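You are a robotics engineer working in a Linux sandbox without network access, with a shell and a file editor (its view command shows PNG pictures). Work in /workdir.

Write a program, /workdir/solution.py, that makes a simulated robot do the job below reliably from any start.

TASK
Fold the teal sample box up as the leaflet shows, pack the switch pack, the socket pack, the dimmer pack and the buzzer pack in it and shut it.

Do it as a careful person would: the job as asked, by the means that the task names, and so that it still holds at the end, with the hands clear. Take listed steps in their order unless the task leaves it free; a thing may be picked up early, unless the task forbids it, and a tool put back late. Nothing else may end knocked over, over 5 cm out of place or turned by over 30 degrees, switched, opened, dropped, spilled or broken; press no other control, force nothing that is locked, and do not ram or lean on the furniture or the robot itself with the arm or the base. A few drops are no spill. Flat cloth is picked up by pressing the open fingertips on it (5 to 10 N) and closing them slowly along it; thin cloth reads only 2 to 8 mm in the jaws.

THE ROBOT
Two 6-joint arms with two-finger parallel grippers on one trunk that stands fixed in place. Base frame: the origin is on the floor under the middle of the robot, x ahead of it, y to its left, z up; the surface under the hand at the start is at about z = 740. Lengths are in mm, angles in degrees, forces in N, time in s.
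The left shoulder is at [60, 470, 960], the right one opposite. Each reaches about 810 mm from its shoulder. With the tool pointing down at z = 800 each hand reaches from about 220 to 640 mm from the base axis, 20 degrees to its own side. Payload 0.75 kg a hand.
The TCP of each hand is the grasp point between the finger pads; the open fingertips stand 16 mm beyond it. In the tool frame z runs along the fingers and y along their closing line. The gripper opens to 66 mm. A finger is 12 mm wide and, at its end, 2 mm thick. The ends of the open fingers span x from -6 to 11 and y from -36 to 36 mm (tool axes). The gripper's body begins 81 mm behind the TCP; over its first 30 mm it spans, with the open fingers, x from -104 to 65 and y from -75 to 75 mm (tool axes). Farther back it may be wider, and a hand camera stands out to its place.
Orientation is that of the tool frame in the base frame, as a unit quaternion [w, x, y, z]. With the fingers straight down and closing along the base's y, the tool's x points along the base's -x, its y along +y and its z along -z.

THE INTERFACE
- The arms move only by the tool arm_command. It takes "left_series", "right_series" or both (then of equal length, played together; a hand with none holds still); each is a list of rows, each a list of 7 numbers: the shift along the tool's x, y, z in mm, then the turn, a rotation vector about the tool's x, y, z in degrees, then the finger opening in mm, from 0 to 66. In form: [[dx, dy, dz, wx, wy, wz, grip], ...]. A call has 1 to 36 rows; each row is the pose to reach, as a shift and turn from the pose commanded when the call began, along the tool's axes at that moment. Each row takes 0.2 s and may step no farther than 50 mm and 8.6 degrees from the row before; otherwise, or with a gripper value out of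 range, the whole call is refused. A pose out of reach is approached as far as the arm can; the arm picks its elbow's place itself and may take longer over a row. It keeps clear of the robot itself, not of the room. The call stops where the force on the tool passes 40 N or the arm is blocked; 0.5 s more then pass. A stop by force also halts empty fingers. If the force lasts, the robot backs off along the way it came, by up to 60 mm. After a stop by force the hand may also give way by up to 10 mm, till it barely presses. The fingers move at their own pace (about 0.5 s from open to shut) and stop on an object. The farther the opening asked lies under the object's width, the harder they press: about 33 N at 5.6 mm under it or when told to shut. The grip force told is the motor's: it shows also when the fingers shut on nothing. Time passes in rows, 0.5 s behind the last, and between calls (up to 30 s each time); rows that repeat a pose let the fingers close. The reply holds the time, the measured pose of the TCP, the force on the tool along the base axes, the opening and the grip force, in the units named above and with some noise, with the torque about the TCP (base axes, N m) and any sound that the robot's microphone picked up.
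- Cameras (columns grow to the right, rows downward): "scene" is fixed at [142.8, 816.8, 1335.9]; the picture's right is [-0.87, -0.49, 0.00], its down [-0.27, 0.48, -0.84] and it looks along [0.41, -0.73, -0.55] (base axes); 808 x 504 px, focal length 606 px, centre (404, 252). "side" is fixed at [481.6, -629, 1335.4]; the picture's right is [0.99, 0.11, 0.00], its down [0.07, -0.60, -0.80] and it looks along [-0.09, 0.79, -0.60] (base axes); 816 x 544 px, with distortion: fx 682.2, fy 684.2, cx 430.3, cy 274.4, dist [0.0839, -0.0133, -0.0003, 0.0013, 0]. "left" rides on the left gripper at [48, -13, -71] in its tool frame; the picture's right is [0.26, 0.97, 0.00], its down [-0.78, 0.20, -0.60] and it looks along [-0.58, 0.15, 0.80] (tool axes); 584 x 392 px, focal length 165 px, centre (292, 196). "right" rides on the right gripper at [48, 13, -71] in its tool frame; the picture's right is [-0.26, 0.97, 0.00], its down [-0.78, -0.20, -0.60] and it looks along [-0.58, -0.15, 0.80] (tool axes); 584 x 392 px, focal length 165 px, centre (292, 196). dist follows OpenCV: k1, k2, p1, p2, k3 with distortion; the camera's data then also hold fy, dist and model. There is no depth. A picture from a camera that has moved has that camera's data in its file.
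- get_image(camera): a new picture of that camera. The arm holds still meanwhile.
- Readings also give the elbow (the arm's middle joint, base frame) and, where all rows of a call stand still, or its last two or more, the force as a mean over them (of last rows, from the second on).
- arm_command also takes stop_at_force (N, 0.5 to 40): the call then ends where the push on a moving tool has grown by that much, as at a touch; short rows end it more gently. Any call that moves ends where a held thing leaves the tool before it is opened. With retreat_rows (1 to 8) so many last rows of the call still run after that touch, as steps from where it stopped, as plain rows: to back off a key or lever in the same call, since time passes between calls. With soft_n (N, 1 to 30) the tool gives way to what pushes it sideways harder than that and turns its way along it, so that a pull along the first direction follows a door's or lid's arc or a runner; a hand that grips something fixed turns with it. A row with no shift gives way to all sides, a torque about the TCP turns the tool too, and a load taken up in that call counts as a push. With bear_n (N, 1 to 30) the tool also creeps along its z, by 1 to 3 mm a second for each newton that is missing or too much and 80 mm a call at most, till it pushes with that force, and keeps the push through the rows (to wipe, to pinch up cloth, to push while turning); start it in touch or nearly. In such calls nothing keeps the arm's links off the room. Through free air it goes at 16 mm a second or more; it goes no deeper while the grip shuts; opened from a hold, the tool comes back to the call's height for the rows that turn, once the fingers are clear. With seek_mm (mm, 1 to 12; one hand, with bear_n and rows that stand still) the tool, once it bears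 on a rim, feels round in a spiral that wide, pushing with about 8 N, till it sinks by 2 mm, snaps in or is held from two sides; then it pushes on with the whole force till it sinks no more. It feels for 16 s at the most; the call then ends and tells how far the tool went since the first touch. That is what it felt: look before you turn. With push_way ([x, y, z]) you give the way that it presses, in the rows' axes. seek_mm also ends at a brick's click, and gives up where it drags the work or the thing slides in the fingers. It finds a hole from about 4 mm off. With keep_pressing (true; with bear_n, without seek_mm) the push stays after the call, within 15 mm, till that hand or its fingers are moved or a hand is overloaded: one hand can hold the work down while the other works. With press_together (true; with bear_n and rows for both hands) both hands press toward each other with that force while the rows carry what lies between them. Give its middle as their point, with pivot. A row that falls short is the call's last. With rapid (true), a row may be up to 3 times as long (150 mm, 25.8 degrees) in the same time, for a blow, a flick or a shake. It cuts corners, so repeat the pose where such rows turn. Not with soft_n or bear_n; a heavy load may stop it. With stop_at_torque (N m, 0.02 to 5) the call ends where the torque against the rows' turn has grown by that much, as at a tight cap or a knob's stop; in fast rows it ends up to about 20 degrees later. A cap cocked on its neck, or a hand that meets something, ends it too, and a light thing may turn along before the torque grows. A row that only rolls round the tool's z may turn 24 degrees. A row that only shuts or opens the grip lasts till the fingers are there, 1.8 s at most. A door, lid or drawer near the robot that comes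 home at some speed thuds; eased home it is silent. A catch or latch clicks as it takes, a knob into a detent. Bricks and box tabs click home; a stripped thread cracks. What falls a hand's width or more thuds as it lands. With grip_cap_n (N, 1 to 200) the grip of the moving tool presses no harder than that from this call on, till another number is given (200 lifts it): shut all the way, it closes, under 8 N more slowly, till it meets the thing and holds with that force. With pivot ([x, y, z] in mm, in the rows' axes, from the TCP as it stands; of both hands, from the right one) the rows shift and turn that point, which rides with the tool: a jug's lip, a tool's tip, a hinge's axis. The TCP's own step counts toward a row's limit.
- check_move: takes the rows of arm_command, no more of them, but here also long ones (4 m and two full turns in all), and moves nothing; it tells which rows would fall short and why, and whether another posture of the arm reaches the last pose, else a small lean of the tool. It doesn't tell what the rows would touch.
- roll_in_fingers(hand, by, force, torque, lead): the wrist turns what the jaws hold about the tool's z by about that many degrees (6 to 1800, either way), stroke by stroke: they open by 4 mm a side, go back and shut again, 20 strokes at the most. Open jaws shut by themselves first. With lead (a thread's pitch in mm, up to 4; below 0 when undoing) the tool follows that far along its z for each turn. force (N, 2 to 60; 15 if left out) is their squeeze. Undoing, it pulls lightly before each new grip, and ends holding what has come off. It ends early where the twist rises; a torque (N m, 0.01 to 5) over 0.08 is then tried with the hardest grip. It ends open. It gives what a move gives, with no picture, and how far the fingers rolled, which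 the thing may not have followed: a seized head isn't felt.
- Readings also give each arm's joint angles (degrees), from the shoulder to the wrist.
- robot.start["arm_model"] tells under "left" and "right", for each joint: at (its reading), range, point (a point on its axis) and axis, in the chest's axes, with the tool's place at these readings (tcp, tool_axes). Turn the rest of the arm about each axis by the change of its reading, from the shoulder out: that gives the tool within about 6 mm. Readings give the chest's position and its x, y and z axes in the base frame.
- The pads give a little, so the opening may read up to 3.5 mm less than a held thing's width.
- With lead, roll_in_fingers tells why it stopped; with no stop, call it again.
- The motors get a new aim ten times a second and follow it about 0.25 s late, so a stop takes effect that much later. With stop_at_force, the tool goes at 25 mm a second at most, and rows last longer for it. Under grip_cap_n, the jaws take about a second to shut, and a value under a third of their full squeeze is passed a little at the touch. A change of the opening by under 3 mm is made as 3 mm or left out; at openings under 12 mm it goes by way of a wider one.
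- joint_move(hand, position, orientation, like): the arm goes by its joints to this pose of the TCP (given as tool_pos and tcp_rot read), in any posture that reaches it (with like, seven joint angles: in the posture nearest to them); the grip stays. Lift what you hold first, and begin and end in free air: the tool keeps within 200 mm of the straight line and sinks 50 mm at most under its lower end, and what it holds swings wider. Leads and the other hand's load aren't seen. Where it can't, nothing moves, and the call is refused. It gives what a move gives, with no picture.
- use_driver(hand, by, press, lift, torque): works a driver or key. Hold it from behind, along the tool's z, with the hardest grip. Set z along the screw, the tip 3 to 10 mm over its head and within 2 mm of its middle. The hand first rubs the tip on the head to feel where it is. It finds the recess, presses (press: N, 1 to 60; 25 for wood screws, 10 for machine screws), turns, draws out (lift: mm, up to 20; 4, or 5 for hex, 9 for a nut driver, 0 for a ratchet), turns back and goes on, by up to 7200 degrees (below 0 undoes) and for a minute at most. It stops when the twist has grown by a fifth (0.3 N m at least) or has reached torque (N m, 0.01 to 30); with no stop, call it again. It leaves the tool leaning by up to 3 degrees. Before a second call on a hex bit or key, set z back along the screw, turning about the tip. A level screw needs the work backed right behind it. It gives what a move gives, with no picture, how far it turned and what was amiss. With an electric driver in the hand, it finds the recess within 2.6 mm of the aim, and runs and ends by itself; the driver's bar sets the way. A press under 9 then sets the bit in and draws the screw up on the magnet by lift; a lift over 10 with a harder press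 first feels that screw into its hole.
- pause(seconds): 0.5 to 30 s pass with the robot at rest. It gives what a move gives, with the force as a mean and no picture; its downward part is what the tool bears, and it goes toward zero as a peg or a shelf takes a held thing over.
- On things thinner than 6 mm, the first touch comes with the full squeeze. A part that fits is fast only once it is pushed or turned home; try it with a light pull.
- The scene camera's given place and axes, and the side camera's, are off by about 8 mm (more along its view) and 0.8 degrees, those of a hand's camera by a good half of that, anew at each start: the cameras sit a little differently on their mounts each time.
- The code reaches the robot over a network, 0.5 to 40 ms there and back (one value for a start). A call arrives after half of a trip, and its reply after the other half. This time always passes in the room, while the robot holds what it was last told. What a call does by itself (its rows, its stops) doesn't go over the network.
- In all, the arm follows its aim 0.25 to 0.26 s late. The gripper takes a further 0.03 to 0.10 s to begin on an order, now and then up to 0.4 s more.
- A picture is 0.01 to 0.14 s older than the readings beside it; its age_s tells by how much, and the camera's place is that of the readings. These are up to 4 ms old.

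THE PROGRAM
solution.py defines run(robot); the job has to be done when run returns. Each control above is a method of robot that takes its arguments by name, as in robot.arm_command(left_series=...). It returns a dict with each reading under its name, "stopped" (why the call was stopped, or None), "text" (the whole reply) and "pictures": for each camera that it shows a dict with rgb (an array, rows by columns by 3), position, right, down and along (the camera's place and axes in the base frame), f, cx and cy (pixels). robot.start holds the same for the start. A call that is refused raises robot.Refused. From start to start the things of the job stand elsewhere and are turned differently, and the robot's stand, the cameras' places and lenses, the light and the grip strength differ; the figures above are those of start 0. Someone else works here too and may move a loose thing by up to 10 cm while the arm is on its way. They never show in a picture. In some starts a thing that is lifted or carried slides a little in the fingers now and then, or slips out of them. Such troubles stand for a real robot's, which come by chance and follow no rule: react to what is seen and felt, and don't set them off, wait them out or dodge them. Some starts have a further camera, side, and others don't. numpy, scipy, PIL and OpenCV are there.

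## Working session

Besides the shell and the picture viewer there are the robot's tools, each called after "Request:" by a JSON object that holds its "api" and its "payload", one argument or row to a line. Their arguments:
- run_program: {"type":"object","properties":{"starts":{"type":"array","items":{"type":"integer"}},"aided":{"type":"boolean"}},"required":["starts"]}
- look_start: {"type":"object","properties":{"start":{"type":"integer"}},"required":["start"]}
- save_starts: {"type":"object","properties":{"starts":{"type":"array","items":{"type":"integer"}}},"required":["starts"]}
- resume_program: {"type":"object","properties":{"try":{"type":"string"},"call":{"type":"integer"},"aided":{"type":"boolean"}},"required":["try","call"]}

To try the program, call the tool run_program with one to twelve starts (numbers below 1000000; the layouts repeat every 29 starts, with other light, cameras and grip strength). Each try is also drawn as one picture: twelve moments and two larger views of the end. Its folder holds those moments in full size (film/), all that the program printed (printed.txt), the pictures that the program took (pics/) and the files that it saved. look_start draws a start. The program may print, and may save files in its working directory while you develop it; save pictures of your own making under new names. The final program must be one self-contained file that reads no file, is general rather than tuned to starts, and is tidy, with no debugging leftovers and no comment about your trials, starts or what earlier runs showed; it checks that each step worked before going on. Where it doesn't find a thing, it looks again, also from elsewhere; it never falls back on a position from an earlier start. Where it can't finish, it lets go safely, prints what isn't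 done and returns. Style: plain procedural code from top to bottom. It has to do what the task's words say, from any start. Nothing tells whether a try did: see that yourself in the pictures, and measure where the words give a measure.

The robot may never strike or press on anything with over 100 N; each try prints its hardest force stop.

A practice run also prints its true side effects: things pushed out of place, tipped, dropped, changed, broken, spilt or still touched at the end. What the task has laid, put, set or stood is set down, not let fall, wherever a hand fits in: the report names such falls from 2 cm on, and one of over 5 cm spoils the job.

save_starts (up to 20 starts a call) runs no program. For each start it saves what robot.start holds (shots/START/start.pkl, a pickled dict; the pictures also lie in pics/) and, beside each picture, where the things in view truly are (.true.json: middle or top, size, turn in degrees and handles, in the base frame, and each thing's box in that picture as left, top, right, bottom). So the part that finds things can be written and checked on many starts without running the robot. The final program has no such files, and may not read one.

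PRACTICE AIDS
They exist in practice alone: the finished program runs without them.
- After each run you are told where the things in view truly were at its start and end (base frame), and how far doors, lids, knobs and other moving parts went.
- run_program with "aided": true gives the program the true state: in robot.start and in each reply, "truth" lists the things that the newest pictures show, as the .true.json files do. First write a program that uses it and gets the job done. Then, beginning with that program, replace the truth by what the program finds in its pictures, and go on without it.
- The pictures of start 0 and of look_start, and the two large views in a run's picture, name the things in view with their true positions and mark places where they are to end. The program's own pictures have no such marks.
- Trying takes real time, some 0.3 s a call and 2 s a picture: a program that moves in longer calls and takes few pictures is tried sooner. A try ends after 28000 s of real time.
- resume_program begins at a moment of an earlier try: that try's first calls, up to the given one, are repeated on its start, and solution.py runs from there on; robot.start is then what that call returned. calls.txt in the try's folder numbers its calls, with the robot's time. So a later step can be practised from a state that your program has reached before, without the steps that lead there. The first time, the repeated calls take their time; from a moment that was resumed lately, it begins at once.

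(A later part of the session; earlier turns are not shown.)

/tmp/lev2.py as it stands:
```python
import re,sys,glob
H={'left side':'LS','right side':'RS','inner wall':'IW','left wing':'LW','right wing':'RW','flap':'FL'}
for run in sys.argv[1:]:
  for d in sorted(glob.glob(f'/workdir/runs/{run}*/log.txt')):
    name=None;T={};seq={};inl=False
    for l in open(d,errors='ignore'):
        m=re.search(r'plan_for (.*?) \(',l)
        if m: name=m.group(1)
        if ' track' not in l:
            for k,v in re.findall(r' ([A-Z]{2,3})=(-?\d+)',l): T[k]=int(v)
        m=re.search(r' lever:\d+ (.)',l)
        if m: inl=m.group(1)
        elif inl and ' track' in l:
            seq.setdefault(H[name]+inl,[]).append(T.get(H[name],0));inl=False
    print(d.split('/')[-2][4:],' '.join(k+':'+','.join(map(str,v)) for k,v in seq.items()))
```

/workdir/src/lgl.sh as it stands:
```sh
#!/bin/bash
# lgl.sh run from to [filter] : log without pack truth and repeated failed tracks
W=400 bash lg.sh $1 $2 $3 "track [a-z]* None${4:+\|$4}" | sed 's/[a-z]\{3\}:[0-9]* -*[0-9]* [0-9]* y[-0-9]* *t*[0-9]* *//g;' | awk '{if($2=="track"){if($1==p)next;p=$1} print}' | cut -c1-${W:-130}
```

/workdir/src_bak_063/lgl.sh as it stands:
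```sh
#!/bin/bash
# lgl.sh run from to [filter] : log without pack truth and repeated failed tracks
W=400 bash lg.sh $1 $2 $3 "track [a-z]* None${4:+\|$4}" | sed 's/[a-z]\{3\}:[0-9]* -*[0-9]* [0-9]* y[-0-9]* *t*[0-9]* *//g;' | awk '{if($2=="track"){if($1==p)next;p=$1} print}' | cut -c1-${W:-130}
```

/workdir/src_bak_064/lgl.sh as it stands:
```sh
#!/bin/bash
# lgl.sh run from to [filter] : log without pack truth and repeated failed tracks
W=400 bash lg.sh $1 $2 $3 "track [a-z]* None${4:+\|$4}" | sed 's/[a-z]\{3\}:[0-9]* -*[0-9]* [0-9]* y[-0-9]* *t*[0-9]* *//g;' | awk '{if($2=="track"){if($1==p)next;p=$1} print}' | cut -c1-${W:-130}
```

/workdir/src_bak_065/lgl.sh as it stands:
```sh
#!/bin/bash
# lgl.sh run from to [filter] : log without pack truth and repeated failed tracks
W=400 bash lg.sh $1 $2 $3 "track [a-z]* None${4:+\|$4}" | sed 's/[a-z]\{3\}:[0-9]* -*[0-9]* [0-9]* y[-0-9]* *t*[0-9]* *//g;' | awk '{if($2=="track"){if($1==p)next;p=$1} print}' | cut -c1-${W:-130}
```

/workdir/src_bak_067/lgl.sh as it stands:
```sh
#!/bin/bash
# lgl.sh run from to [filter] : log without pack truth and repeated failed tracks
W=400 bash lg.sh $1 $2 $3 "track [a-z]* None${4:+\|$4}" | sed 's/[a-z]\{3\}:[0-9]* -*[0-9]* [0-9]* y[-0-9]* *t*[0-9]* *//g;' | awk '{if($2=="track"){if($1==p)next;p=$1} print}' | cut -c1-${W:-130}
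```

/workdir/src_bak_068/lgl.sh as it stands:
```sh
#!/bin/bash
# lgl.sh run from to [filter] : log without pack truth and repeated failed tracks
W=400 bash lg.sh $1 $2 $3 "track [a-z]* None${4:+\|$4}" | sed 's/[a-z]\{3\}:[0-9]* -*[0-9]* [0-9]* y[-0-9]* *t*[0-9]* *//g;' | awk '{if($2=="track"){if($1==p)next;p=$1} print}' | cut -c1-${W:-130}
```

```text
truly, at the end (base frame, mm): teal sample box middle [405.0, 44.0, 741.0], turned -13.0 degrees; switch pack middle [360.0, 35.0, 758.0], turned 163.0 degrees; teal sample box inside top [405.0, 45.0, 743.0], turned -13.0 degrees; socket pack middle [429.0, 18.0, 758.0], turned -14.0 degrees; dimmer pack middle [370.0, 82.0, 758.0], turned 165.0 degrees; buzzer pack middle [443.0, 68.0, 758.0], turned -13.0 degrees; teal sample box left back ear middle [365.0, 121.0, 767.0], turned to 89.9 degrees (shut 90.0, open 0.0); teal sample box back wall middle [421.0, 112.0, 767.0], turned to 88.7 degrees (shut 90.0, open 0.0); teal sample box left lid wing middle [330.0, 66.0, 770.0], turned to 94.5 degrees (shut 90.0, open 0.0); teal sample box left side middle [323.0, 63.0, 767.0], turned to 89.5 degrees (shut 90.0, open 0.0); teal sample box lid middle [406.0, 50.0, 789.0], turned to 93.7 degrees (shut 90.0, open 0.0); teal sample box right back ear middle [475.0, 95.0, 767.0], turned to 89.5 degrees (shut 90.0, open 0.0); teal sample box wall top middle [390.0, -21.0, 792.0], turned to 90.0 degrees (shut 90.0, open 0.0); teal sample box front wall middle [389.0, -24.0, 767.0], turned to 89.4 degrees (shut 90.0, open 0.0); teal sample box inner wall middle [391.0, -17.0, 767.0], turned to 89.2 degrees (shut 90.0, open 0.0); teal sample box left front ear middle [336.0, -8.0, 767.0], turned to 89.6 degrees (shut 90.0, open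 0.0)
truly, parts that move: teal sample box left side turns from 90 (shut) to 0 (open) degrees: -0 at the start, -0 to 140.9 on the way, 89.5 at the end; teal sample box left front ear turns from 90 (shut) to 0 (open) degrees: -0 at the start, -11.9 to 151.5 on the way, 89.6 at the end; teal sample box left back ear turns from 90 (shut) to 0 (open) degrees: 0 at the start, -11.9 to 158.9 on the way, 89.9 at the end; teal sample box inner wall turns from 90 (shut) to 0 (open) degrees: -0 at the start, -0 to 125.5 on the way, 89.2 at the end; teal sample box front wall turns from 90 (shut) to 0 (open) degrees: -0 at the start, -14.6 to 90.9 on the way, 89.4 at the end; teal sample box wall top turns from 90 (shut) to 0 (open) degrees: -0 at the start, -0.2 to 90.2 on the way, 90 at the end; teal sample box back wall turns from 90 (shut) to 0 (open) degrees: -0 at the start, -0.8 to 90.5 on the way, 88.7 at the end; teal sample box left lid wing turns from 90 (shut) to 0 (open) degrees: 0 at the start, 0 to 172 on the way, 94.5 at the end
0:24/82s 1:206/341s 2:223/377s 3:245/424s 4:262/469s 5:272/496s 6:404/705s 7:429/748s 8:591/980s 9:606/999s 10:627/1035s 11:645/1060s 12:663/1085s 13:690/1131s cpu 101 LS=90 LF=90 LB=90 RB=90 FW=89 WT=90 IW=89 BW=89 LID=94 LW=94

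start 1042: the program ran to its end; ended at 1278 s after 804 calls; force stops 3, the hardest at 42 N; side effects: none; picture: runs/071_start1042/film.png
truly, at the start (base frame, mm): teal sample box middle [370.0, 164.0, 741.0], turned 18.0 degrees; switch pack middle [425.0, -81.0, 755.0], turned 42.0 degrees; teal sample box inside top [370.0, 166.0, 743.0], turned 18.0 degrees; socket pack middle [598.0, -223.0, 755.0], turned 87.0 degrees; dimmer pack middle [492.0, -241.0, 755.0], turned -111.0 degrees; buzzer pack middle [524.0, -49.0, 755.0], turned -86.0 degrees; teal sample box left side middle [266.0, 131.0, 741.0], turned to -0.0 degrees (shut 90.0, open 0.0); teal sample box left back ear middle [238.0, 220.0, 741.0], turned to 0.0 degrees (shut 90.0, open 0.0); teal sample box back wall middle [342.0, 254.0, 741.0], turned to -0.0 degrees (shut 90.0, open 0.0); teal sample box left front ear middle [295.0, 40.0, 741.0], turned to -0.0 degrees (shut 90.0, open 0.0); teal sample box front wall middle [399.0, 74.0, 741.0], turned to -0.0 degrees (shut 90.0, open 0.0); teal sample box wall top middle [407.0, 47.0, 741.0], turned to -0.0 degrees (shut 90.0, open 0.0); teal sample box right side middle [474.0, 197.0, 741.0], turned to -0.0 degrees (shut 90.0, open 0.0); teal sample box inner wall middle [416.0, 20.0, 741.0], turned to -0.0 degrees (shut 90.0, open 0.0); teal sample box left lid wing middle [220.0, 312.0, 741.0], turned to 0.0 degrees (shut 90.0, open 0.0); teal sample box lid middle [315.0, 339.0, 741.0], turned to -0.0 degrees (shut 90.0, open 0.0)
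truly, at the end (base frame, mm): teal sample box middle [439.0, 178.0, 741.0], turned 15.0 degrees; switch pack middle [408.0, 155.0, 758.0], turned 15.0 degrees; socket pack middle [463.0, 221.0, 758.0], turned -165.0 degrees; dimmer pack middle [396.0, 203.0, 758.0], turned 14.0 degrees; buzzer pack middle [476.0, 171.0, 758.0], turned 15.0 degrees; teal sample box left back ear middle [368.0, 227.0, 767.0], turned to 89.6 degrees (shut 90.0, open 0.0); teal sample box back wall middle [421.0, 244.0, 767.0], turned to 90.0 degrees (shut 90.0, open 0.0); teal sample box lid middle [438.0, 182.0, 789.0], turned to 92.5 degrees (shut 90.0, open 0.0); teal sample box left lid wing middle [363.0, 160.0, 770.0], turned to 93.7 degrees (shut 90.0, open 0.0); teal sample box left side middle [358.0, 156.0, 767.0], turned to 89.4 degrees (shut 90.0, open 0.0); teal sample box right back ear middle [476.0, 256.0, 767.0], turned to 89.6 degrees (shut 90.0, open 0.0); teal sample box right lid wing middle [513.0, 200.0, 770.0], turned to 96.5 degrees (shut 90.0, open 0.0); teal sample box wall top middle [457.0, 114.0, 792.0], turned to 88.3 degrees (shut 90.0, open 0.0); teal sample box right side middle [521.0, 199.0, 767.0], turned to 89.4 degrees (shut 90.0, open 0.0); teal sample box left front ear middle [403.0, 100.0, 767.0], turned to 89.6 degrees (shut 90.0, open 0.0); teal sample box lid flap middle [455.0, 121.0, 765.0], turned to 87.6 degrees (shut 90.0, open 0.0)
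truly, parts that move: teal sample box left side turns from 90 (shut) to 0 (open) degrees: -0 at the start, -0 to 141.7 on the way, 89.4 at the end; teal sample box left back ear turns from 90 (shut) to 0 (open) degrees: 0 at the start, -13.9 to 155.3 on the way, 89.6 at the end; teal sample box back wall turns from 90 (shut) to 0 (open) degrees: -0 at the start, -12.6 to 90.5 on the way, 90 at the end; teal sample box left front ear turns from 90 (shut) to 0 (open) degrees: -0 at the start, -14 to 147.3 on the way, 89.6 at the end; teal sample box front wall turns from 90 (shut) to 0 (open) degrees: -0 at the start, -7.2 to 91.2 on the way, 89.4 at the end; teal sample box wall top turns from 90 (shut) to 0 (open) degrees: -0 at the start, -0.2 to 90.2 on the way, 88.3 at the end; teal sample box right side turns from 90 (shut) to 0 (open) degrees: -0 at the start, -0 to 142 on the way, 89.4 at the end; teal sample box inner wall turns from 90 (shut) to 0 (open) degrees: -0 at the start, -0 to 125.8 on the way, 90.8 at the end
0:28/93s 1:227/358s 2:261/426s 3:285/481s 4:302/526s 5:319/573s 6:445/746s 7:476/795s 8:635/1017s 9:667/1060s 10:703/1121s 11:738/1166s 12:774/1222s 13:802/1271s cpu 88 LS=89 RS=89 LF=90 LB=90 RB=90 WT=88 BW=90 LID=92 LW=94 RW=96

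start 1043: the program ran to its end; ended at 1294 s after 806 calls; force stops 2, the hardest at 40 N; side effects: none; picture: runs/071_start1043/film.png
truly, at the start (base frame, mm): teal sample box middle [268.0, 348.0, 741.0], turned 33.0 degrees; switch pack middle [439.0, -90.0, 755.0], turned 27.0 degrees; teal sample box inside top [267.0, 350.0, 743.0], turned 33.0 degrees; socket pack middle [281.0, 77.0, 755.0], turned 102.0 degrees; dimmer pack middle [451.0, 100.0, 755.0], turned -33.0 degrees; buzzer pack middle [533.0, 56.0, 755.0], turned -78.0 degrees; leaflet middle [454.0, 534.0, 873.0], turned -53.0 degrees; teal sample box right side middle [360.0, 408.0, 741.0], turned to -0.0 degrees (shut 90.0, open 0.0); teal sample box right front ear middle [412.0, 329.0, 741.0], turned to -0.0 degrees (shut 90.0, open 0.0); teal sample box left front ear middle [229.0, 209.0, 741.0], turned to -0.0 degrees (shut 90.0, open 0.0); teal sample box inner wall middle [351.0, 222.0, 741.0], turned to -0.0 degrees (shut 90.0, open 0.0); teal sample box right back ear middle [308.0, 486.0, 741.0], turned to 0.0 degrees (shut 90.0, open 0.0); teal sample box wall top middle [336.0, 246.0, 741.0], turned to -0.0 degrees (shut 90.0, open 0.0); teal sample box front wall middle [320.0, 269.0, 741.0], turned to -0.0 degrees (shut 90.0, open 0.0); teal sample box back wall middle [216.0, 427.0, 741.0], turned to -0.0 degrees (shut 90.0, open 0.0); teal sample box right lid wing middle [248.0, 558.0, 741.0], turned to 0.0 degrees (shut 90.0, open 0.0)
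truly, at the end (base frame, mm): teal sample box middle [340.0, 30.0, 741.0], turned -15.0 degrees; switch pack middle [299.0, 21.0, 758.0], turned -15.0 degrees; teal sample box inside top [340.0, 32.0, 743.0], turned -15.0 degrees; socket pack middle [389.0, 60.0, 758.0], turned 170.0 degrees; dimmer pack middle [315.0, 69.0, 758.0], turned -14.0 degrees; buzzer pack middle [370.0, 8.0, 758.0], turned 166.0 degrees; leaflet middle [454.0, 534.0, 873.0], turned -53.0 degrees; teal sample box back wall middle [357.0, 97.0, 767.0], turned to 90.0 degrees (shut 90.0, open 0.0); teal sample box right back ear middle [411.0, 80.0, 767.0], turned to 89.6 degrees (shut 90.0, open 0.0); teal sample box left lid wing middle [265.0, 53.0, 769.0], turned to 94.2 degrees (shut 90.0, open 0.0); teal sample box wall top middle [323.0, -34.0, 792.0], turned to 88.1 degrees (shut 90.0, open 0.0); teal sample box lid middle [341.0, 35.0, 788.0], turned to 93.0 degrees (shut 90.0, open 0.0); teal sample box left side middle [258.0, 52.0, 767.0], turned to 89.5 degrees (shut 90.0, open 0.0); teal sample box right front ear middle [376.0, -47.0, 767.0], turned to 89.6 degrees (shut 90.0, open 0.0); teal sample box front wall middle [322.0, -37.0, 767.0], turned to 89.4 degrees (shut 90.0, open 0.0); teal sample box inner wall middle [324.0, -30.0, 767.0], turned to 91.1 degrees (shut 90.0, open 0.0)
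truly, parts that move: teal sample box right side turns from 90 (shut) to 0 (open) degrees: -0 at the start, -0 to 141.6 on the way, 89 at the end; teal sample box right front ear turns from 90 (shut) to 0 (open) degrees: -0 at the start, -13.9 to 146.9 on the way, 89.6 at the end; teal sample box left front ear turns from 90 (shut) to 0 (open) degrees: -0 at the start, -12.4 to 152.7 on the way, 89.6 at the end; teal sample box inner wall turns from 90 (shut) to 0 (open) degrees: -0 at the start, -0 to 127.1 on the way, 91.1 at the end; teal sample box right back ear turns from 90 (shut) to 0 (open) degrees: 0 at the start, -13.9 to 157.1 on the way, 89.6 at the end; teal sample box wall top turns from 90 (shut) to 0 (open) degrees: -0 at the start, -0.2 to 91.1 on the way, 88.1 at the end; teal sample box front wall turns from 90 (shut) to 0 (open) degrees: -0 at the start, -9.9 to 91.4 on the way, 89.4 at the end; teal sample box back wall turns from 90 (shut) to 0 (open) degrees: -0 at the start, -12.4 to 90.6 on the way, 90 at the end
0:22/76s 1:243/378s 2:320/529s 3:344/582s 4:369/640s 5:386/686s 6:491/833s 7:524/887s 8:690/1123s 9:706/1144s 10:725/1170s 11:744/1192s 12:774/1234s 13:804/1287s cpu 97 LS=90 RF=90 LB=90 RB=90 FW=89 WT=88 BW=90 LID=93 LW=94

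start 1023: the program ran to its end; ended at 1190 s after 738 calls; force stops 4, the hardest at 40 N; side effects: none; picture: runs/071_start1023/film.png
truly, at the start (base frame, mm): teal sample box middle [431.0, 108.0, 741.0], turned -23.0 degrees; switch pack middle [339.0, -170.0, 755.0], turned -98.0 degrees; teal sample box inside top [431.0, 110.0, 743.0], turned -23.0 degrees; socket pack middle [478.0, -188.0, 755.0], turned -71.0 degrees; dimmer pack middle [412.0, -114.0, 755.0], turned 178.0 degrees; buzzer pack middle [600.0, -104.0, 755.0], turned -136.0 degrees; teal sample box left side middle [330.0, 151.0, 741.0], turned to -0.0 degrees (shut 90.0, open 0.0); teal sample box left front ear middle [293.0, 63.0, 741.0], turned to -0.0 degrees (shut 90.0, open 0.0); teal sample box left back ear middle [367.0, 237.0, 741.0], turned to 0.0 degrees (shut 90.0, open 0.0); teal sample box front wall middle [394.0, 21.0, 741.0], turned to -0.0 degrees (shut 90.0, open 0.0); teal sample box back wall middle [467.0, 195.0, 741.0], turned to -0.0 degrees (shut 90.0, open 0.0); teal sample box inner wall middle [372.0, -30.0, 741.0], turned to -0.0 degrees (shut 90.0, open 0.0); teal sample box wall top middle [383.0, -5.0, 741.0], turned to -0.0 degrees (shut 90.0, open 0.0); teal sample box left lid wing middle [413.0, 318.0, 741.0], turned to 0.0 degrees (shut 90.0, open 0.0); teal sample box right front ear middle [494.0, -22.0, 741.0], turned to -0.0 degrees (shut 90.0, open 0.0); teal sample box right side middle [531.0, 66.0, 741.0], turned to -0.0 degrees (shut 90.0, open 0.0)
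truly, at the end (base frame, mm): teal sample box middle [390.0, 113.0, 741.0], turned -1.0 degrees; switch pack middle [352.0, 93.0, 758.0], turned 178.0 degrees; teal sample box inside top [390.0, 115.0, 743.0], turned -1.0 degrees; socket pack middle [426.0, 150.0, 758.0], turned -2.0 degrees; dimmer pack middle [355.0, 149.0, 758.0], turned 178.0 degrees; buzzer pack middle [423.0, 100.0, 758.0], turned -1.0 degrees; teal sample box left back ear middle [336.0, 181.0, 767.0], turned to 89.6 degrees (shut 90.0, open 0.0); teal sample box back wall middle [392.0, 183.0, 767.0], turned to 90.0 degrees (shut 90.0, open 0.0); teal sample box lid middle [391.0, 118.0, 789.0], turned to 92.6 degrees (shut 90.0, open 0.0); teal sample box right back ear middle [448.0, 178.0, 767.0], turned to 89.6 degrees (shut 90.0, open 0.0); teal sample box left lid wing middle [312.0, 118.0, 770.0], turned to 93.9 degrees (shut 90.0, open 0.0); teal sample box left side middle [306.0, 115.0, 767.0], turned to 89.5 degrees (shut 90.0, open 0.0); teal sample box right lid wing middle [468.0, 115.0, 770.0], turned to 96.6 degrees (shut 90.0, open 0.0); teal sample box right side middle [475.0, 112.0, 767.0], turned to 89.5 degrees (shut 90.0, open 0.0); teal sample box wall top middle [389.0, 47.0, 792.0], turned to 89.8 degrees (shut 90.0, open 0.0); teal sample box left front ear middle [334.0, 49.0, 767.0], turned to 89.6 degrees (shut 90.0, open 0.0)
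truly, parts that move: teal sample box left side turns from 90 (shut) to 0 (open) degrees: -0 at the start, -0 to 136.5 on the way, 89.5 at the end; teal sample box left front ear turns from 90 (shut) to 0 (open) degrees: -0 at the start, -3.5 to 153.9 on the way, 89.6 at the end; teal sample box left back ear turns from 90 (shut) to 0 (open) degrees: 0 at the start, -3.4 to 158.4 on the way, 89.6 at the end; teal sample box front wall turns from 90 (shut) to 0 (open) degrees: -0 at the start, -1.8 to 91.2 on the way, 89.4 at the end; teal sample box back wall turns from 90 (shut) to 0 (open) degrees: -0 at the start, -2.7 to 90.6 on the way, 90 at the end; teal sample box inner wall turns from 90 (shut) to 0 (open) degrees: -0 at the start, -0 to 125.8 on the way, 89.4 at the end; teal sample box wall top turns from 90 (shut) to 0 (open) degrees: -0 at the start, -0.2 to 90.8 on the way, 89.8 at the end; teal sample box left lid wing turns from 90 (shut) to 0 (open) degrees: 0 at the start, 0 to 172 on the way, 93.9 at the end
0:28/88s 1:214/364s 2:230/402s 3:246/439s 4:257/468s 5:267/497s 6:397/679s 7:428/729s 8:574/938s 9:604/995s 10:639/1036s 11:672/1079s 12:707/1133s 13:736/1183s cpu 72 LS=90 RS=90 LF=90 LB=90 RB=90 WT=90 BW=90 LID=93 LW=94 RW=97

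start 1028: the program ran to its end; ended at 1386 s after 912 calls; force stops 2, the hardest at 40 N; side effects: none; picture: runs/071_start1028/film.png
truly, at the start (base frame, mm): teal sample box middle [321.0, 156.0, 741.0], turned 18.0 degrees; switch pack middle [470.0, -73.0, 755.0], turned 93.0 degrees; teal sample box inside top [320.0, 158.0, 743.0], turned 18.0 degrees; socket pack middle [594.0, 129.0, 755.0], turned 79.0 degrees; dimmer pack middle [521.0, 12.0, 755.0], turned -125.0 degrees; buzzer pack middle [675.0, -152.0, 755.0], turned -156.0 degrees; teal sample box inner wall middle [368.0, 13.0, 741.0], turned to 0.0 degrees (shut 90.0, open 0.0); teal sample box wall top middle [359.0, 40.0, 741.0], turned to -0.0 degrees (shut 90.0, open 0.0); teal sample box left front ear middle [247.0, 32.0, 741.0], turned to -0.0 degrees (shut 90.0, open 0.0); teal sample box front wall middle [350.0, 67.0, 741.0], turned to -0.0 degrees (shut 90.0, open 0.0); teal sample box back wall middle [291.0, 246.0, 741.0], turned to -0.0 degrees (shut 90.0, open 0.0); teal sample box left side middle [217.0, 122.0, 741.0], turned to -0.0 degrees (shut 90.0, open 0.0); teal sample box right side middle [424.0, 191.0, 741.0], turned to -0.0 degrees (shut 90.0, open 0.0); teal sample box left back ear middle [188.0, 211.0, 741.0], turned to 0.0 degrees (shut 90.0, open 0.0); teal sample box right back ear middle [395.0, 280.0, 741.0], turned to 0.0 degrees (shut 90.0, open 0.0); teal sample box right front ear middle [454.0, 101.0, 741.0], turned to -0.0 degrees (shut 90.0, open 0.0)
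truly, at the end (base frame, mm): teal sample box middle [417.0, 19.0, 741.0], turned 16.0 degrees; switch pack middle [385.0, -11.0, 758.0], turned 15.0 degrees; teal sample box inside top [417.0, 21.0, 743.0], turned 16.0 degrees; socket pack middle [445.0, 67.0, 758.0], turned -162.0 degrees; dimmer pack middle [376.0, 36.0, 758.0], turned 20.0 degrees; buzzer pack middle [450.0, 15.0, 758.0], turned -163.0 degrees; leaflet middle [504.0, 434.0, 873.0], turned -61.0 degrees; teal sample box back wall middle [398.0, 86.0, 767.0], turned to 90.0 degrees (shut 90.0, open 0.0); teal sample box left back ear middle [345.0, 67.0, 767.0], turned to 89.6 degrees (shut 90.0, open 0.0); teal sample box right back ear middle [453.0, 98.0, 767.0], turned to 89.6 degrees (shut 90.0, open 0.0); teal sample box left front ear middle [383.0, -59.0, 767.0], turned to 89.6 degrees (shut 90.0, open 0.0); teal sample box wall top middle [436.0, -44.0, 792.0], turned to 85.3 degrees (shut 90.0, open 0.0); teal sample box front wall middle [437.0, -47.0, 767.0], turned to 89.4 degrees (shut 90.0, open 0.0); teal sample box lid middle [416.0, 24.0, 790.0], turned to 91.3 degrees (shut 90.0, open 0.0); teal sample box inner wall middle [435.0, -40.0, 767.0], turned to 93.9 degrees (shut 90.0, open 0.0); teal sample box lid flap middle [434.0, -37.0, 768.0], turned to 88.9 degrees (shut 90.0, open 0.0)
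truly, parts that move: teal sample box inner wall turns from 90 (shut) to 0 (open) degrees: 0 at the start, 0 to 127.4 on the way, 93.9 at the end; teal sample box wall top turns from 90 (shut) to 0 (open) degrees: -0 at the start, -0.2 to 89.3 on the way, 85.3 at the end; teal sample box left front ear turns from 90 (shut) to 0 (open) degrees: -0 at the start, -10.9 to 151.8 on the way, 89.6 at the end; teal sample box front wall turns from 90 (shut) to 0 (open) degrees: -0 at the start, -5.5 to 90.6 on the way, 89.4 at the end; teal sample box back wall turns from 90 (shut) to 0 (open) degrees: -0 at the start, -7 to 90.5 on the way, 90 at the end; teal sample box left side turns from 90 (shut) to 0 (open) degrees: -0 at the start, -0 to 140 on the way, 89.2 at the end; teal sample box right side turns from 90 (shut) to 0 (open) degrees: -0 at the start, -0 to 140.4 on the way, 89.3 at the end; teal sample box left back ear turns from 90 (shut) to 0 (open) degrees: 0 at the start, -11.2 to 156.3 on the way, 89.6 at the end
0:29/97s 1:230/368s 2:245/404s 3:265/443s 4:318/537s 5:328/565s 6:454/737s 7:488/792s 8:759/1162s 9:786/1192s 10:819/1250s 11:849/1295s 12:880/1333s 13:910/1380s cpu 104 LF=90 LB=90 RB=90 FW=89 WT=85 IW=94 BW=90 LID=91 FL=89

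start 73: the program ran to its end; ended at 1252 s after 787 calls; force stops 1, the hardest at 40 N; side effects: none; picture: runs/071_start73/film.png
truly, at the start (base frame, mm): teal sample box middle [428.0, 32.0, 741.0], turned 34.0 degrees; switch pack middle [422.0, -307.0, 755.0], turned 155.0 degrees; teal sample box inside top [427.0, 34.0, 743.0], turned 34.0 degrees; socket pack middle [342.0, -206.0, 755.0], turned -25.0 degrees; dimmer pack middle [493.0, -193.0, 755.0], turned -6.0 degrees; buzzer pack middle [269.0, -98.0, 755.0], turned -138.0 degrees; teal sample box back wall middle [376.0, 111.0, 741.0], turned to -0.0 degrees (shut 90.0, open 0.0); teal sample box left back ear middle [286.0, 50.0, 741.0], turned to 0.0 degrees (shut 90.0, open 0.0); teal sample box left side middle [337.0, -28.0, 741.0], turned to -0.0 degrees (shut 90.0, open 0.0); teal sample box lid middle [327.0, 185.0, 741.0], turned to -0.0 degrees (shut 90.0, open 0.0); teal sample box left lid wing middle [243.0, 133.0, 741.0], turned to 0.0 degrees (shut 90.0, open 0.0); teal sample box right back ear middle [467.0, 171.0, 741.0], turned to 0.0 degrees (shut 90.0, open 0.0); teal sample box right side middle [519.0, 93.0, 741.0], turned to -0.0 degrees (shut 90.0, open 0.0); teal sample box right lid wing middle [407.0, 242.0, 741.0], turned to 0.0 degrees (shut 90.0, open 0.0); teal sample box front wall middle [480.0, -46.0, 741.0], turned to -0.0 degrees (shut 90.0, open 0.0); teal sample box left front ear middle [390.0, -107.0, 741.0], turned to -0.0 degrees (shut 90.0, open 0.0)
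truly, at the end (base frame, mm): teal sample box middle [390.0, 126.0, 741.0], turned -5.0 degrees; switch pack middle [351.0, 111.0, 758.0], turned 175.0 degrees; teal sample box inside top [390.0, 128.0, 743.0], turned -5.0 degrees; socket pack middle [357.0, 166.0, 758.0], turned -5.0 degrees; dimmer pack middle [425.0, 161.0, 758.0], turned -6.0 degrees; buzzer pack middle [420.0, 108.0, 758.0], turned 174.0 degrees; teal sample box left back ear middle [339.0, 196.0, 767.0], turned to 89.5 degrees (shut 90.0, open 0.0); teal sample box back wall middle [396.0, 196.0, 767.0], turned to 88.2 degrees (shut 90.0, open 0.0); teal sample box left lid wing middle [312.0, 136.0, 772.0], turned to 92.3 degrees (shut 90.0, open 0.0); teal sample box lid middle [391.0, 133.0, 791.0], turned to 92.6 degrees (shut 90.0, open 0.0); teal sample box left side middle [306.0, 133.0, 767.0], turned to 89.3 degrees (shut 90.0, open 0.0); teal sample box right back ear middle [452.0, 187.0, 767.0], turned to 89.5 degrees (shut 90.0, open 0.0); teal sample box right lid wing middle [467.0, 123.0, 772.0], turned to 97.3 degrees (shut 90.0, open 0.0); teal sample box wall top middle [385.0, 60.0, 792.0], turned to 87.7 degrees (shut 90.0, open 0.0); teal sample box left front ear middle [330.0, 65.0, 767.0], turned to 89.6 degrees (shut 90.0, open 0.0); teal sample box right side middle [474.0, 119.0, 767.0], turned to 89.3 degrees (shut 90.0, open 0.0)
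truly, parts that move: teal sample box back wall turns from 90 (shut) to 0 (open) degrees: -0 at the start, -1.6 to 90.5 on the way, 88.2 at the end; teal sample box left back ear turns from 90 (shut) to 0 (open) degrees: 0 at the start, -11.2 to 154.7 on the way, 89.5 at the end; teal sample box left side turns from 90 (shut) to 0 (open) degrees: -0 at the start, -0 to 139.7 on the way, 89.3 at the end; teal sample box lid turns from 90 (shut) to 0 (open) degrees: -0 at the start, -0.7 to 92.6 on the way, 92.6 at the end; teal sample box left lid wing turns from 90 (shut) to 0 (open) degrees: 0 at the start, 0 to 172 on the way, 92.3 at the end; teal sample box right back ear turns from 90 (shut) to 0 (open) degrees: 0 at the start, -11.8 to 158.5 on the way, 89.5 at the end; teal sample box right side turns from 90 (shut) to 0 (open) degrees: -0 at the start, -0 to 140.7 on the way, 89.3 at the end; teal sample box right lid wing turns from 90 (shut) to 0 (open) degrees: 0 at the start, 0 to 172 on the way, 97.3 at the end
0:29/98s 1:224/357s 2:240/394s 3:265/456s 4:282/501s 5:292/530s 6:400/681s 7:429/731s 8:611/996s 9:631/1026s 10:662/1068s 11:696/1111s 12:727/1151s 13:785/1244s cpu 95 LS=89 RS=89 LF=90 LB=90 RB=90 WT=88 BW=88 LID=93 LW=92 RW=97

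start 1047: the program ran to its end; ended at 1277 s after 818 calls; force stops 0; side effects: none; picture: runs/071_start1047/film.png
truly, at the start (base frame, mm): teal sample box middle [336.0, 114.0, 741.0], turned 71.0 degrees; switch pack middle [441.0, -99.0, 755.0], turned -171.0 degrees; teal sample box inside top [335.0, 115.0, 743.0], turned 71.0 degrees; socket pack middle [588.0, -69.0, 755.0], turned -77.0 degrees; dimmer pack middle [621.0, -182.0, 755.0], turned 55.0 degrees; buzzer pack middle [629.0, 58.0, 755.0], turned 75.0 degrees; teal sample box back wall middle [247.0, 144.0, 741.0], turned to -0.0 degrees (shut 90.0, open 0.0); teal sample box right side middle [371.0, 218.0, 741.0], turned to -0.0 degrees (shut 90.0, open 0.0); teal sample box right back ear middle [283.0, 247.0, 741.0], turned to 0.0 degrees (shut 90.0, open 0.0); teal sample box front wall middle [426.0, 84.0, 741.0], turned to -0.0 degrees (shut 90.0, open 0.0); teal sample box right front ear middle [461.0, 187.0, 741.0], turned to -0.0 degrees (shut 90.0, open 0.0); teal sample box left side middle [301.0, 11.0, 741.0], turned to -0.0 degrees (shut 90.0, open 0.0); teal sample box wall top middle [453.0, 75.0, 741.0], turned to -0.0 degrees (shut 90.0, open 0.0); teal sample box left back ear middle [213.0, 41.0, 741.0], turned to 0.0 degrees (shut 90.0, open 0.0); teal sample box lid middle [163.0, 173.0, 741.0], turned to -0.0 degrees (shut 90.0, open 0.0); teal sample box right lid wing middle [191.0, 267.0, 741.0], turned to 0.0 degrees (shut 90.0, open 0.0)
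truly, at the end (base frame, mm): teal sample box middle [391.0, -29.0, 741.0], turned 14.0 degrees; switch pack middle [359.0, -56.0, 758.0], turned -166.0 degrees; teal sample box inside top [391.0, -28.0, 743.0], turned 14.0 degrees; socket pack middle [349.0, -6.0, 758.0], turned 15.0 degrees; dimmer pack middle [428.0, -37.0, 758.0], turned 14.0 degrees; buzzer pack middle [414.0, 12.0, 758.0], turned -166.0 degrees; leaflet middle [527.0, 352.0, 873.0], turned -36.0 degrees; teal sample box left front ear middle [354.0, -107.0, 767.0], turned to 89.6 degrees (shut 90.0, open 0.0); teal sample box wall top middle [407.0, -93.0, 792.0], turned to 86.4 degrees (shut 90.0, open 0.0); teal sample box front wall middle [408.0, -97.0, 767.0], turned to 89.4 degrees (shut 90.0, open 0.0); teal sample box inner wall middle [406.0, -90.0, 767.0], turned to 92.8 degrees (shut 90.0, open 0.0); teal sample box left side middle [309.0, -50.0, 767.0], turned to 89.5 degrees (shut 90.0, open 0.0); teal sample box left lid wing middle [314.0, -46.0, 769.0], turned to 94.3 degrees (shut 90.0, open 0.0); teal sample box back wall middle [374.0, 38.0, 767.0], turned to 90.0 degrees (shut 90.0, open 0.0); teal sample box right front ear middle [460.0, -80.0, 767.0], turned to 89.6 degrees (shut 90.0, open 0.0); teal sample box right back ear middle [429.0, 48.0, 767.0], turned to 89.6 degrees (shut 90.0, open 0.0)
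truly, parts that move: teal sample box back wall turns from 90 (shut) to 0 (open) degrees: -0 at the start, -6.8 to 90.5 on the way, 90 at the end; teal sample box right side turns from 90 (shut) to 0 (open) degrees: -0 at the start, -0 to 141.5 on the way, 89.5 at the end; teal sample box right back ear turns from 90 (shut) to 0 (open) degrees: 0 at the start, -14.4 to 157.1 on the way, 89.6 at the end; teal sample box front wall turns from 90 (shut) to 0 (open) degrees: -0 at the start, -10 to 91.1 on the way, 89.4 at the end; teal sample box right front ear turns from 90 (shut) to 0 (open) degrees: -0 at the start, -14.4 to 146 on the way, 89.6 at the end; teal sample box left side turns from 90 (shut) to 0 (open) degrees: -0 at the start, -0 to 142.4 on the way, 89.5 at the end; teal sample box wall top turns from 90 (shut) to 0 (open) degrees: -0 at the start, -0.3 to 89.8 on the way, 86.4 at the end; teal sample box left back ear turns from 90 (shut) to 0 (open) degrees: 0 at the start, -17.5 to 155.8 on the way, 89.6 at the end
0:30/106s 1:212/338s 2:242/397s 3:270/453s 4:318/546s 5:334/582s 6:448/737s 7:484/802s 8:648/1026s 9:674/1068s 10:717/1115s 11:748/1150s 12:782/1208s 13:816/1271s cpu 84 LS=90 LF=90 RF=90 RB=90 FW=89 WT=86 IW=93 BW=90 LW=94
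```

```bash
cd /workdir; cp -r src src_bak_071; ls runs | tail -14; cd src; wc -l *.py | tail -20; W=170 bash lgl.sh /workdir/runs/071_start1040 0 100000 'xxxxxx' | tail -70
```

```text
070_start59
070_start73
071_start1023
071_start1028
071_start1036
071_start1037
071_start1038
071_start1039
071_start1040
071_start1041
071_start1042
071_start1043
071_start1047
071_start73
   212 a_base.py
   152 b_move.py
   255 c_model.py
   406 d_see.py
    41 dry.py
   468 e_plan.py
     4 ed.py
    16 exp_drop.py
    36 exp_lift.py
   292 f_find.py
   657 g_skill.py
    38 h_main.py
    12 mk.py
    18 ov.py
    25 rv.py
    37 study.py
    87 z_dev.py
  2756 totalawk: fatal: cannot open file `/workdir/runs//workdir/runs/071_start1040/log.txt' for reading: No such file or directory
```

```bash
cd /workdir/src; python3 /tmp/lev2.py 071 | tail -40; cat /workdir/runs/071_start1040/printed.txt | tail -20
```

```text
start1023 LSl:20,32,48,69,73,75,77,78,78 RSl:24,39,71,76,82 IWl:13,26,41,57 LWl:5,31,75,95 RWl:31,81,97 FLl:28,52,62
start1028 RSl:22,36,52,76,80,81 LSl:20,33,53,71,78,80,80 IWl:13,30,46,56 LWl:0,0,26,50,73,95 RWl:27,49,78,96 FLl:26,48,60
start1036 LSl:4,24,38,68,74,77,79,80,81 RSl:23,40,71,79,81,82 IWl:16,29,48 LWl:28,53,77,95 RWl:31,81,81,98 FLl:29,52,60
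start1037 LSl:22,39,71,78,79,79 RSl:24,47,77,79,81 IWl:17,32,47,58 LWl:26,51,76,94,98 RWl:30,79,98 FLl:26,50,66
start1038 LSl:21,35,53,70,76,78,79,80 RSl:21,34,54,75,75,75 IWl:12,22,34,56 LWl:25,55,85,98 RWl:30,80,97 FLl:28,52,63
start1039 LSl:22,38,65,71,78,80 RSl:22,36,70,76,80,81 IWl:12,22,34,54 LWl:27,49,78,97 RWl:28,43,58,83,83,96 FLl:28,53,60
start1040 LSl:22,36,70,78,80,80 RSl:24,38,73,80,81 IWr:14,25,42,57 LWl:26,52,77,94,98 RWl:30,81,97 FLl:29,56,62
start1041 LSl:22,36,66,73,79,79,80 RSl:24,39,71,79,80,81 IWl:14,24,42,59 LWl:27,49,76,95 RWl:31,42,81,98 FLl:29,52,62
start1042 RSl:23,37,70,76,79,80,81 LSl:21,37,70,75,79,80,80 IWl:15,30,44,59 LWl:29,47,80,96 RWl:30,81,97 FLl:29,52,61
start1043 RSl:23,38,70,75,78,80,80,81 LSl:22,39,70,75,78,79,80 IWl:15,28,46,58 LWl:28,50,76,95 RWl:30,79,97 FLl:0,28,52,62
start1047 LSl:24,39,71,79,80,81 RSl:21,35,49,74,79,81,81 IWr:16,27,38,59 LWl:27,53,77,96 RWl:31,79,97 FLl:29,49,62
start73 LSl:22,34,50,73,79,80,80 RSl:8,28,44,74,80,80,81 IWl:14,30,47,55 LWl:0,0,0,24,48,74,96 RWl:31,84,98 FLl:5,30,56,60
0:29/105s 1:180/304s 2:199/344s 3:236/425s 4:287/526s 5:305/572s 6:460/788s 7:493/842s 8:653/1066s 9:682/1106s 10:702/1132s 11:754/1203s Stopped: the buzzer pack cannot be brought into the box. Not done: put the buzzer pack in; shut the lid.
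cpu 93 LF=90 LB=87 FW=89 WT=86 BW=31 LID=-1 LW=94 RW=97 FL=62
```

```bash
cd /workdir/src; cat lgl.sh; grep -n "buzzer" /workdir/runs/071_start1040/log.txt | head -40; wc -l /workdir/runs/071_start1040/log.txt; tail -50 /workdir/runs/071_start1040/log.txt | cut -c1-200
```

```text
#!/bin/bash
# lgl.sh run from to [filter] : log without pack truth and repeated failed tracks
W=400 bash lg.sh $1 $2 $3 "track [a-z]* None${4:+\|$4}" | sed 's/[a-z]\{3\}:[0-9]* -*[0-9]* [0-9]* y[-0-9]* *t*[0-9]* *//g;' | awk '{if($2=="track"){if($1==p)next;p=$1} print}' | cut -c1-${W:-130}
22:0 t0  survey ({'switch pack': array([ 582.9, -233. ,  128.8]), 'socket pack': array([ 457.1, -146.7,   46.9]), 'dimmer pack': array([627.2, -65.8,  99.5]), 'buzzer pack': array([624.9,  64.3, 130.6])}, array([475.6, 296. ,  50. ]), array([105.6, 109.3,  46. ])) 3.1s
79:29 t105  survey ({'switch pack': array([ 573.3, -241.5,  127.5]), 'socket pack': array([ 448.7, -153.2,   46. ]), 'dimmer pack': array([620. , -75. ,  98.6]), 'buzzer pack': array([619.8,  55.2, 129.7])}, array([474. , 288.4,  49.5]), array([101.8, 101.8,  45. ])) 3.1s
982:754 t1203 STEP 12 put the buzzer pack in
983:754 t1203  best_carry buzzer pack None 0.0s
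984:754 t1203  best_carry buzzer pack ('left', (90, -42, np.float64(42.0)), array([495., 120.,  60.])) 0.1s
997:763 t1218  best_carry buzzer pack None 0.0s
998:763 t1218  best_carry buzzer pack ('left', (270, 42, np.float64(42.0)), array([295., 345., 330.])) 0.1s
1003:767 t1225  best_carry buzzer pack None 0.0s
1004:767 t1225  best_carry buzzer pack None 0.0s
1005:767 t1225  best_carry buzzer pack None 0.0s
1006:767 t1225  best_carry buzzer pack None 0.0s
1007:767 t1225  best_carry buzzer pack None 0.0s
1008:767 t1225  best_carry buzzer pack None 0.0s
1009:767 t1225  best_carry buzzer pack None 0.0s
1010:767 t1225  best_carry buzzer pack None 0.0s
1011:767 t1225  best_carry buzzer pack None 0.0s
1012:767 t1225  best_carry buzzer pack None 0.0s
1013:767 t1225  best_carry buzzer pack None 0.0s
1014:767 t1225  best_carry buzzer pack None 0.0s
1015:767 t1225  best_carry buzzer pack None 0.0s
1016:767 t1225  best_carry buzzer pack None 0.0s
1017:767 t1225  best_carry buzzer pack None 0.0s
1018:767 t1225  best_carry buzzer pack None 0.0s
1019:767 t1225  best_carry buzzer pack None 0.0s
1020:767 t1225  best_carry buzzer pack None 0.0s
1021:767 t1225  best_carry buzzer pack None 0.0s
1022:767 t1225  best_carry buzzer pack None 0.0s
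1025 /workdir/runs/071_start1040/log.txt
750 t1199 set_down:1855 r +[-62 31 28] -[-9 31 27] e2.9 w52.8 F8 | dim:299 29 766 y2 t0 
751 t1200 set_down:1859 r +[-63 30 20] -[-10 30 20] e4.4 w52.8 F15 | dim:298 28 758 y2 t0 
752 t1201 set_down:1862 r +[-66 29 17] -[-4 29 16] e6.6 w61.8 F4 | 336 0 y1 z1 t0 soc:368 32 758 y1 t0 
753 t1203 set_down:1863 r +[-63 32 87] -[-2 32 87] e3.5 w61.8 F9 | 335 0 y1 z1 t0 swi:300 -22 758 y2 t0 soc:368 33 758 y1 t0 
754 t1203  crept -0.4 -0.3 0.0
754 t1203  found dim True 296 28 1 h30+3 true 298 28 758 y2 t0 in -37 31 -0
754 t1203 STEP 12 put the buzzer pack in
754 t1203  best_carry buzzer pack None 0.0s
754 t1203  best_carry buzzer pack ('left', (90, -42, np.float64(42.0)), array([495., 120.,  60.])) 0.1s
754 t1203  free_path right (17, 0) 0.0s
755 t1207 travel:1513 r +[-45 -306 236] -[-46 -371 236] e2.5 w65.8 F14 |  
755 t1207  free_path left (18, 0) 0.0s
756 t1212 travel:1513 l +[309 66 70] -[267 33 70] e5.6 w53.9 F24 |  
757 t1212  crept 0.2 -0.7 -0.6
757 t1212  found buz True 623 53 130 h30+0 true 622 56 755 y130 t0
758 t1213 take:1826 l +[314 62 32] -[272 28 32] e6.1 w53.9 F26 | buz:658 102 755 y135 t0 
759 t1214 settle:343 l +[315 62 35] -[272 28 35] e2.8 w53.9 F27 |  
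760 t1214 settle:343 l +[315 62 36] -[273 29 36] e2.4 w53.9 F12 |  
761 t1215 settle:343 l +[315 62 37] -[272 28 37] e1.6 w53.9 F10 |  
762 t1216 take:1828 l +[319 59 25] -[276 26 24] e13.5 w53.7 F27 | buz:659 101 755 y135 t0 
763 t1218 take:1836 l +[315 60 76] -[273 27 76] e1.9 w53.9 F16 |  
763 t1218  best_carry buzzer pack None 0.0s
763 t1218  best_carry buzzer pack ('left', (270, 42, np.float64(42.0)), array([295., 345., 330.])) 0.1s
763 t1218  free_path left (26, 0) 0.0s
765 t1225 travel:1513 l +[273 28 71] -[315 62 72] e2.4 w53.9 F31 |  
766 t1225  crept -0.4 -1.0 -0.5
767 t1225  found buz False 658 102 135 h30+0 true 659 101 755 y135 t0
767 t1225  best_carry buzzer pack None 0.0s
767 t1225  best_carry buzzer pack None 0.0s
767 t1225  best_carry buzzer pack None 0.0s
767 t1225  best_carry buzzer pack None 0.0s
767 t1225  best_carry buzzer pack None 0.0s
767 t1225  best_carry buzzer pack None 0.0s
767 t1225  best_carry buzzer pack None 0.0s
767 t1225  best_carry buzzer pack None 0.0s
767 t1225  best_carry buzzer pack None 0.0s
767 t1225  best_carry buzzer pack None 0.0s
767 t1225  best_carry buzzer pack None 0.0s
767 t1225  best_carry buzzer pack None 0.0s
767 t1225  best_carry buzzer pack None 0.0s
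767 t1225  best_carry buzzer pack None 0.0s
767 t1225  best_carry buzzer pack None 0.0s
767 t1225  best_carry buzzer pack None 0.0s
767 t1225  best_carry buzzer pack None 0.0s
767 t1225  best_carry buzzer pack None 0.0s
767 t1225  best_carry buzzer pack None 0.0s
767 t1225  best_carry buzzer pack None 0.0s
768 t1230 hands_clear:2466 l +[266 22 152] -[317 63 152] e2.6 w65.8 F9 |  
768 t1230  free_path left (18, 0) 0.0s
769 t1235 travel:1513 l +[-27 375 238] -[-27 309 238] e5.1 w65.8 F13 |  
```

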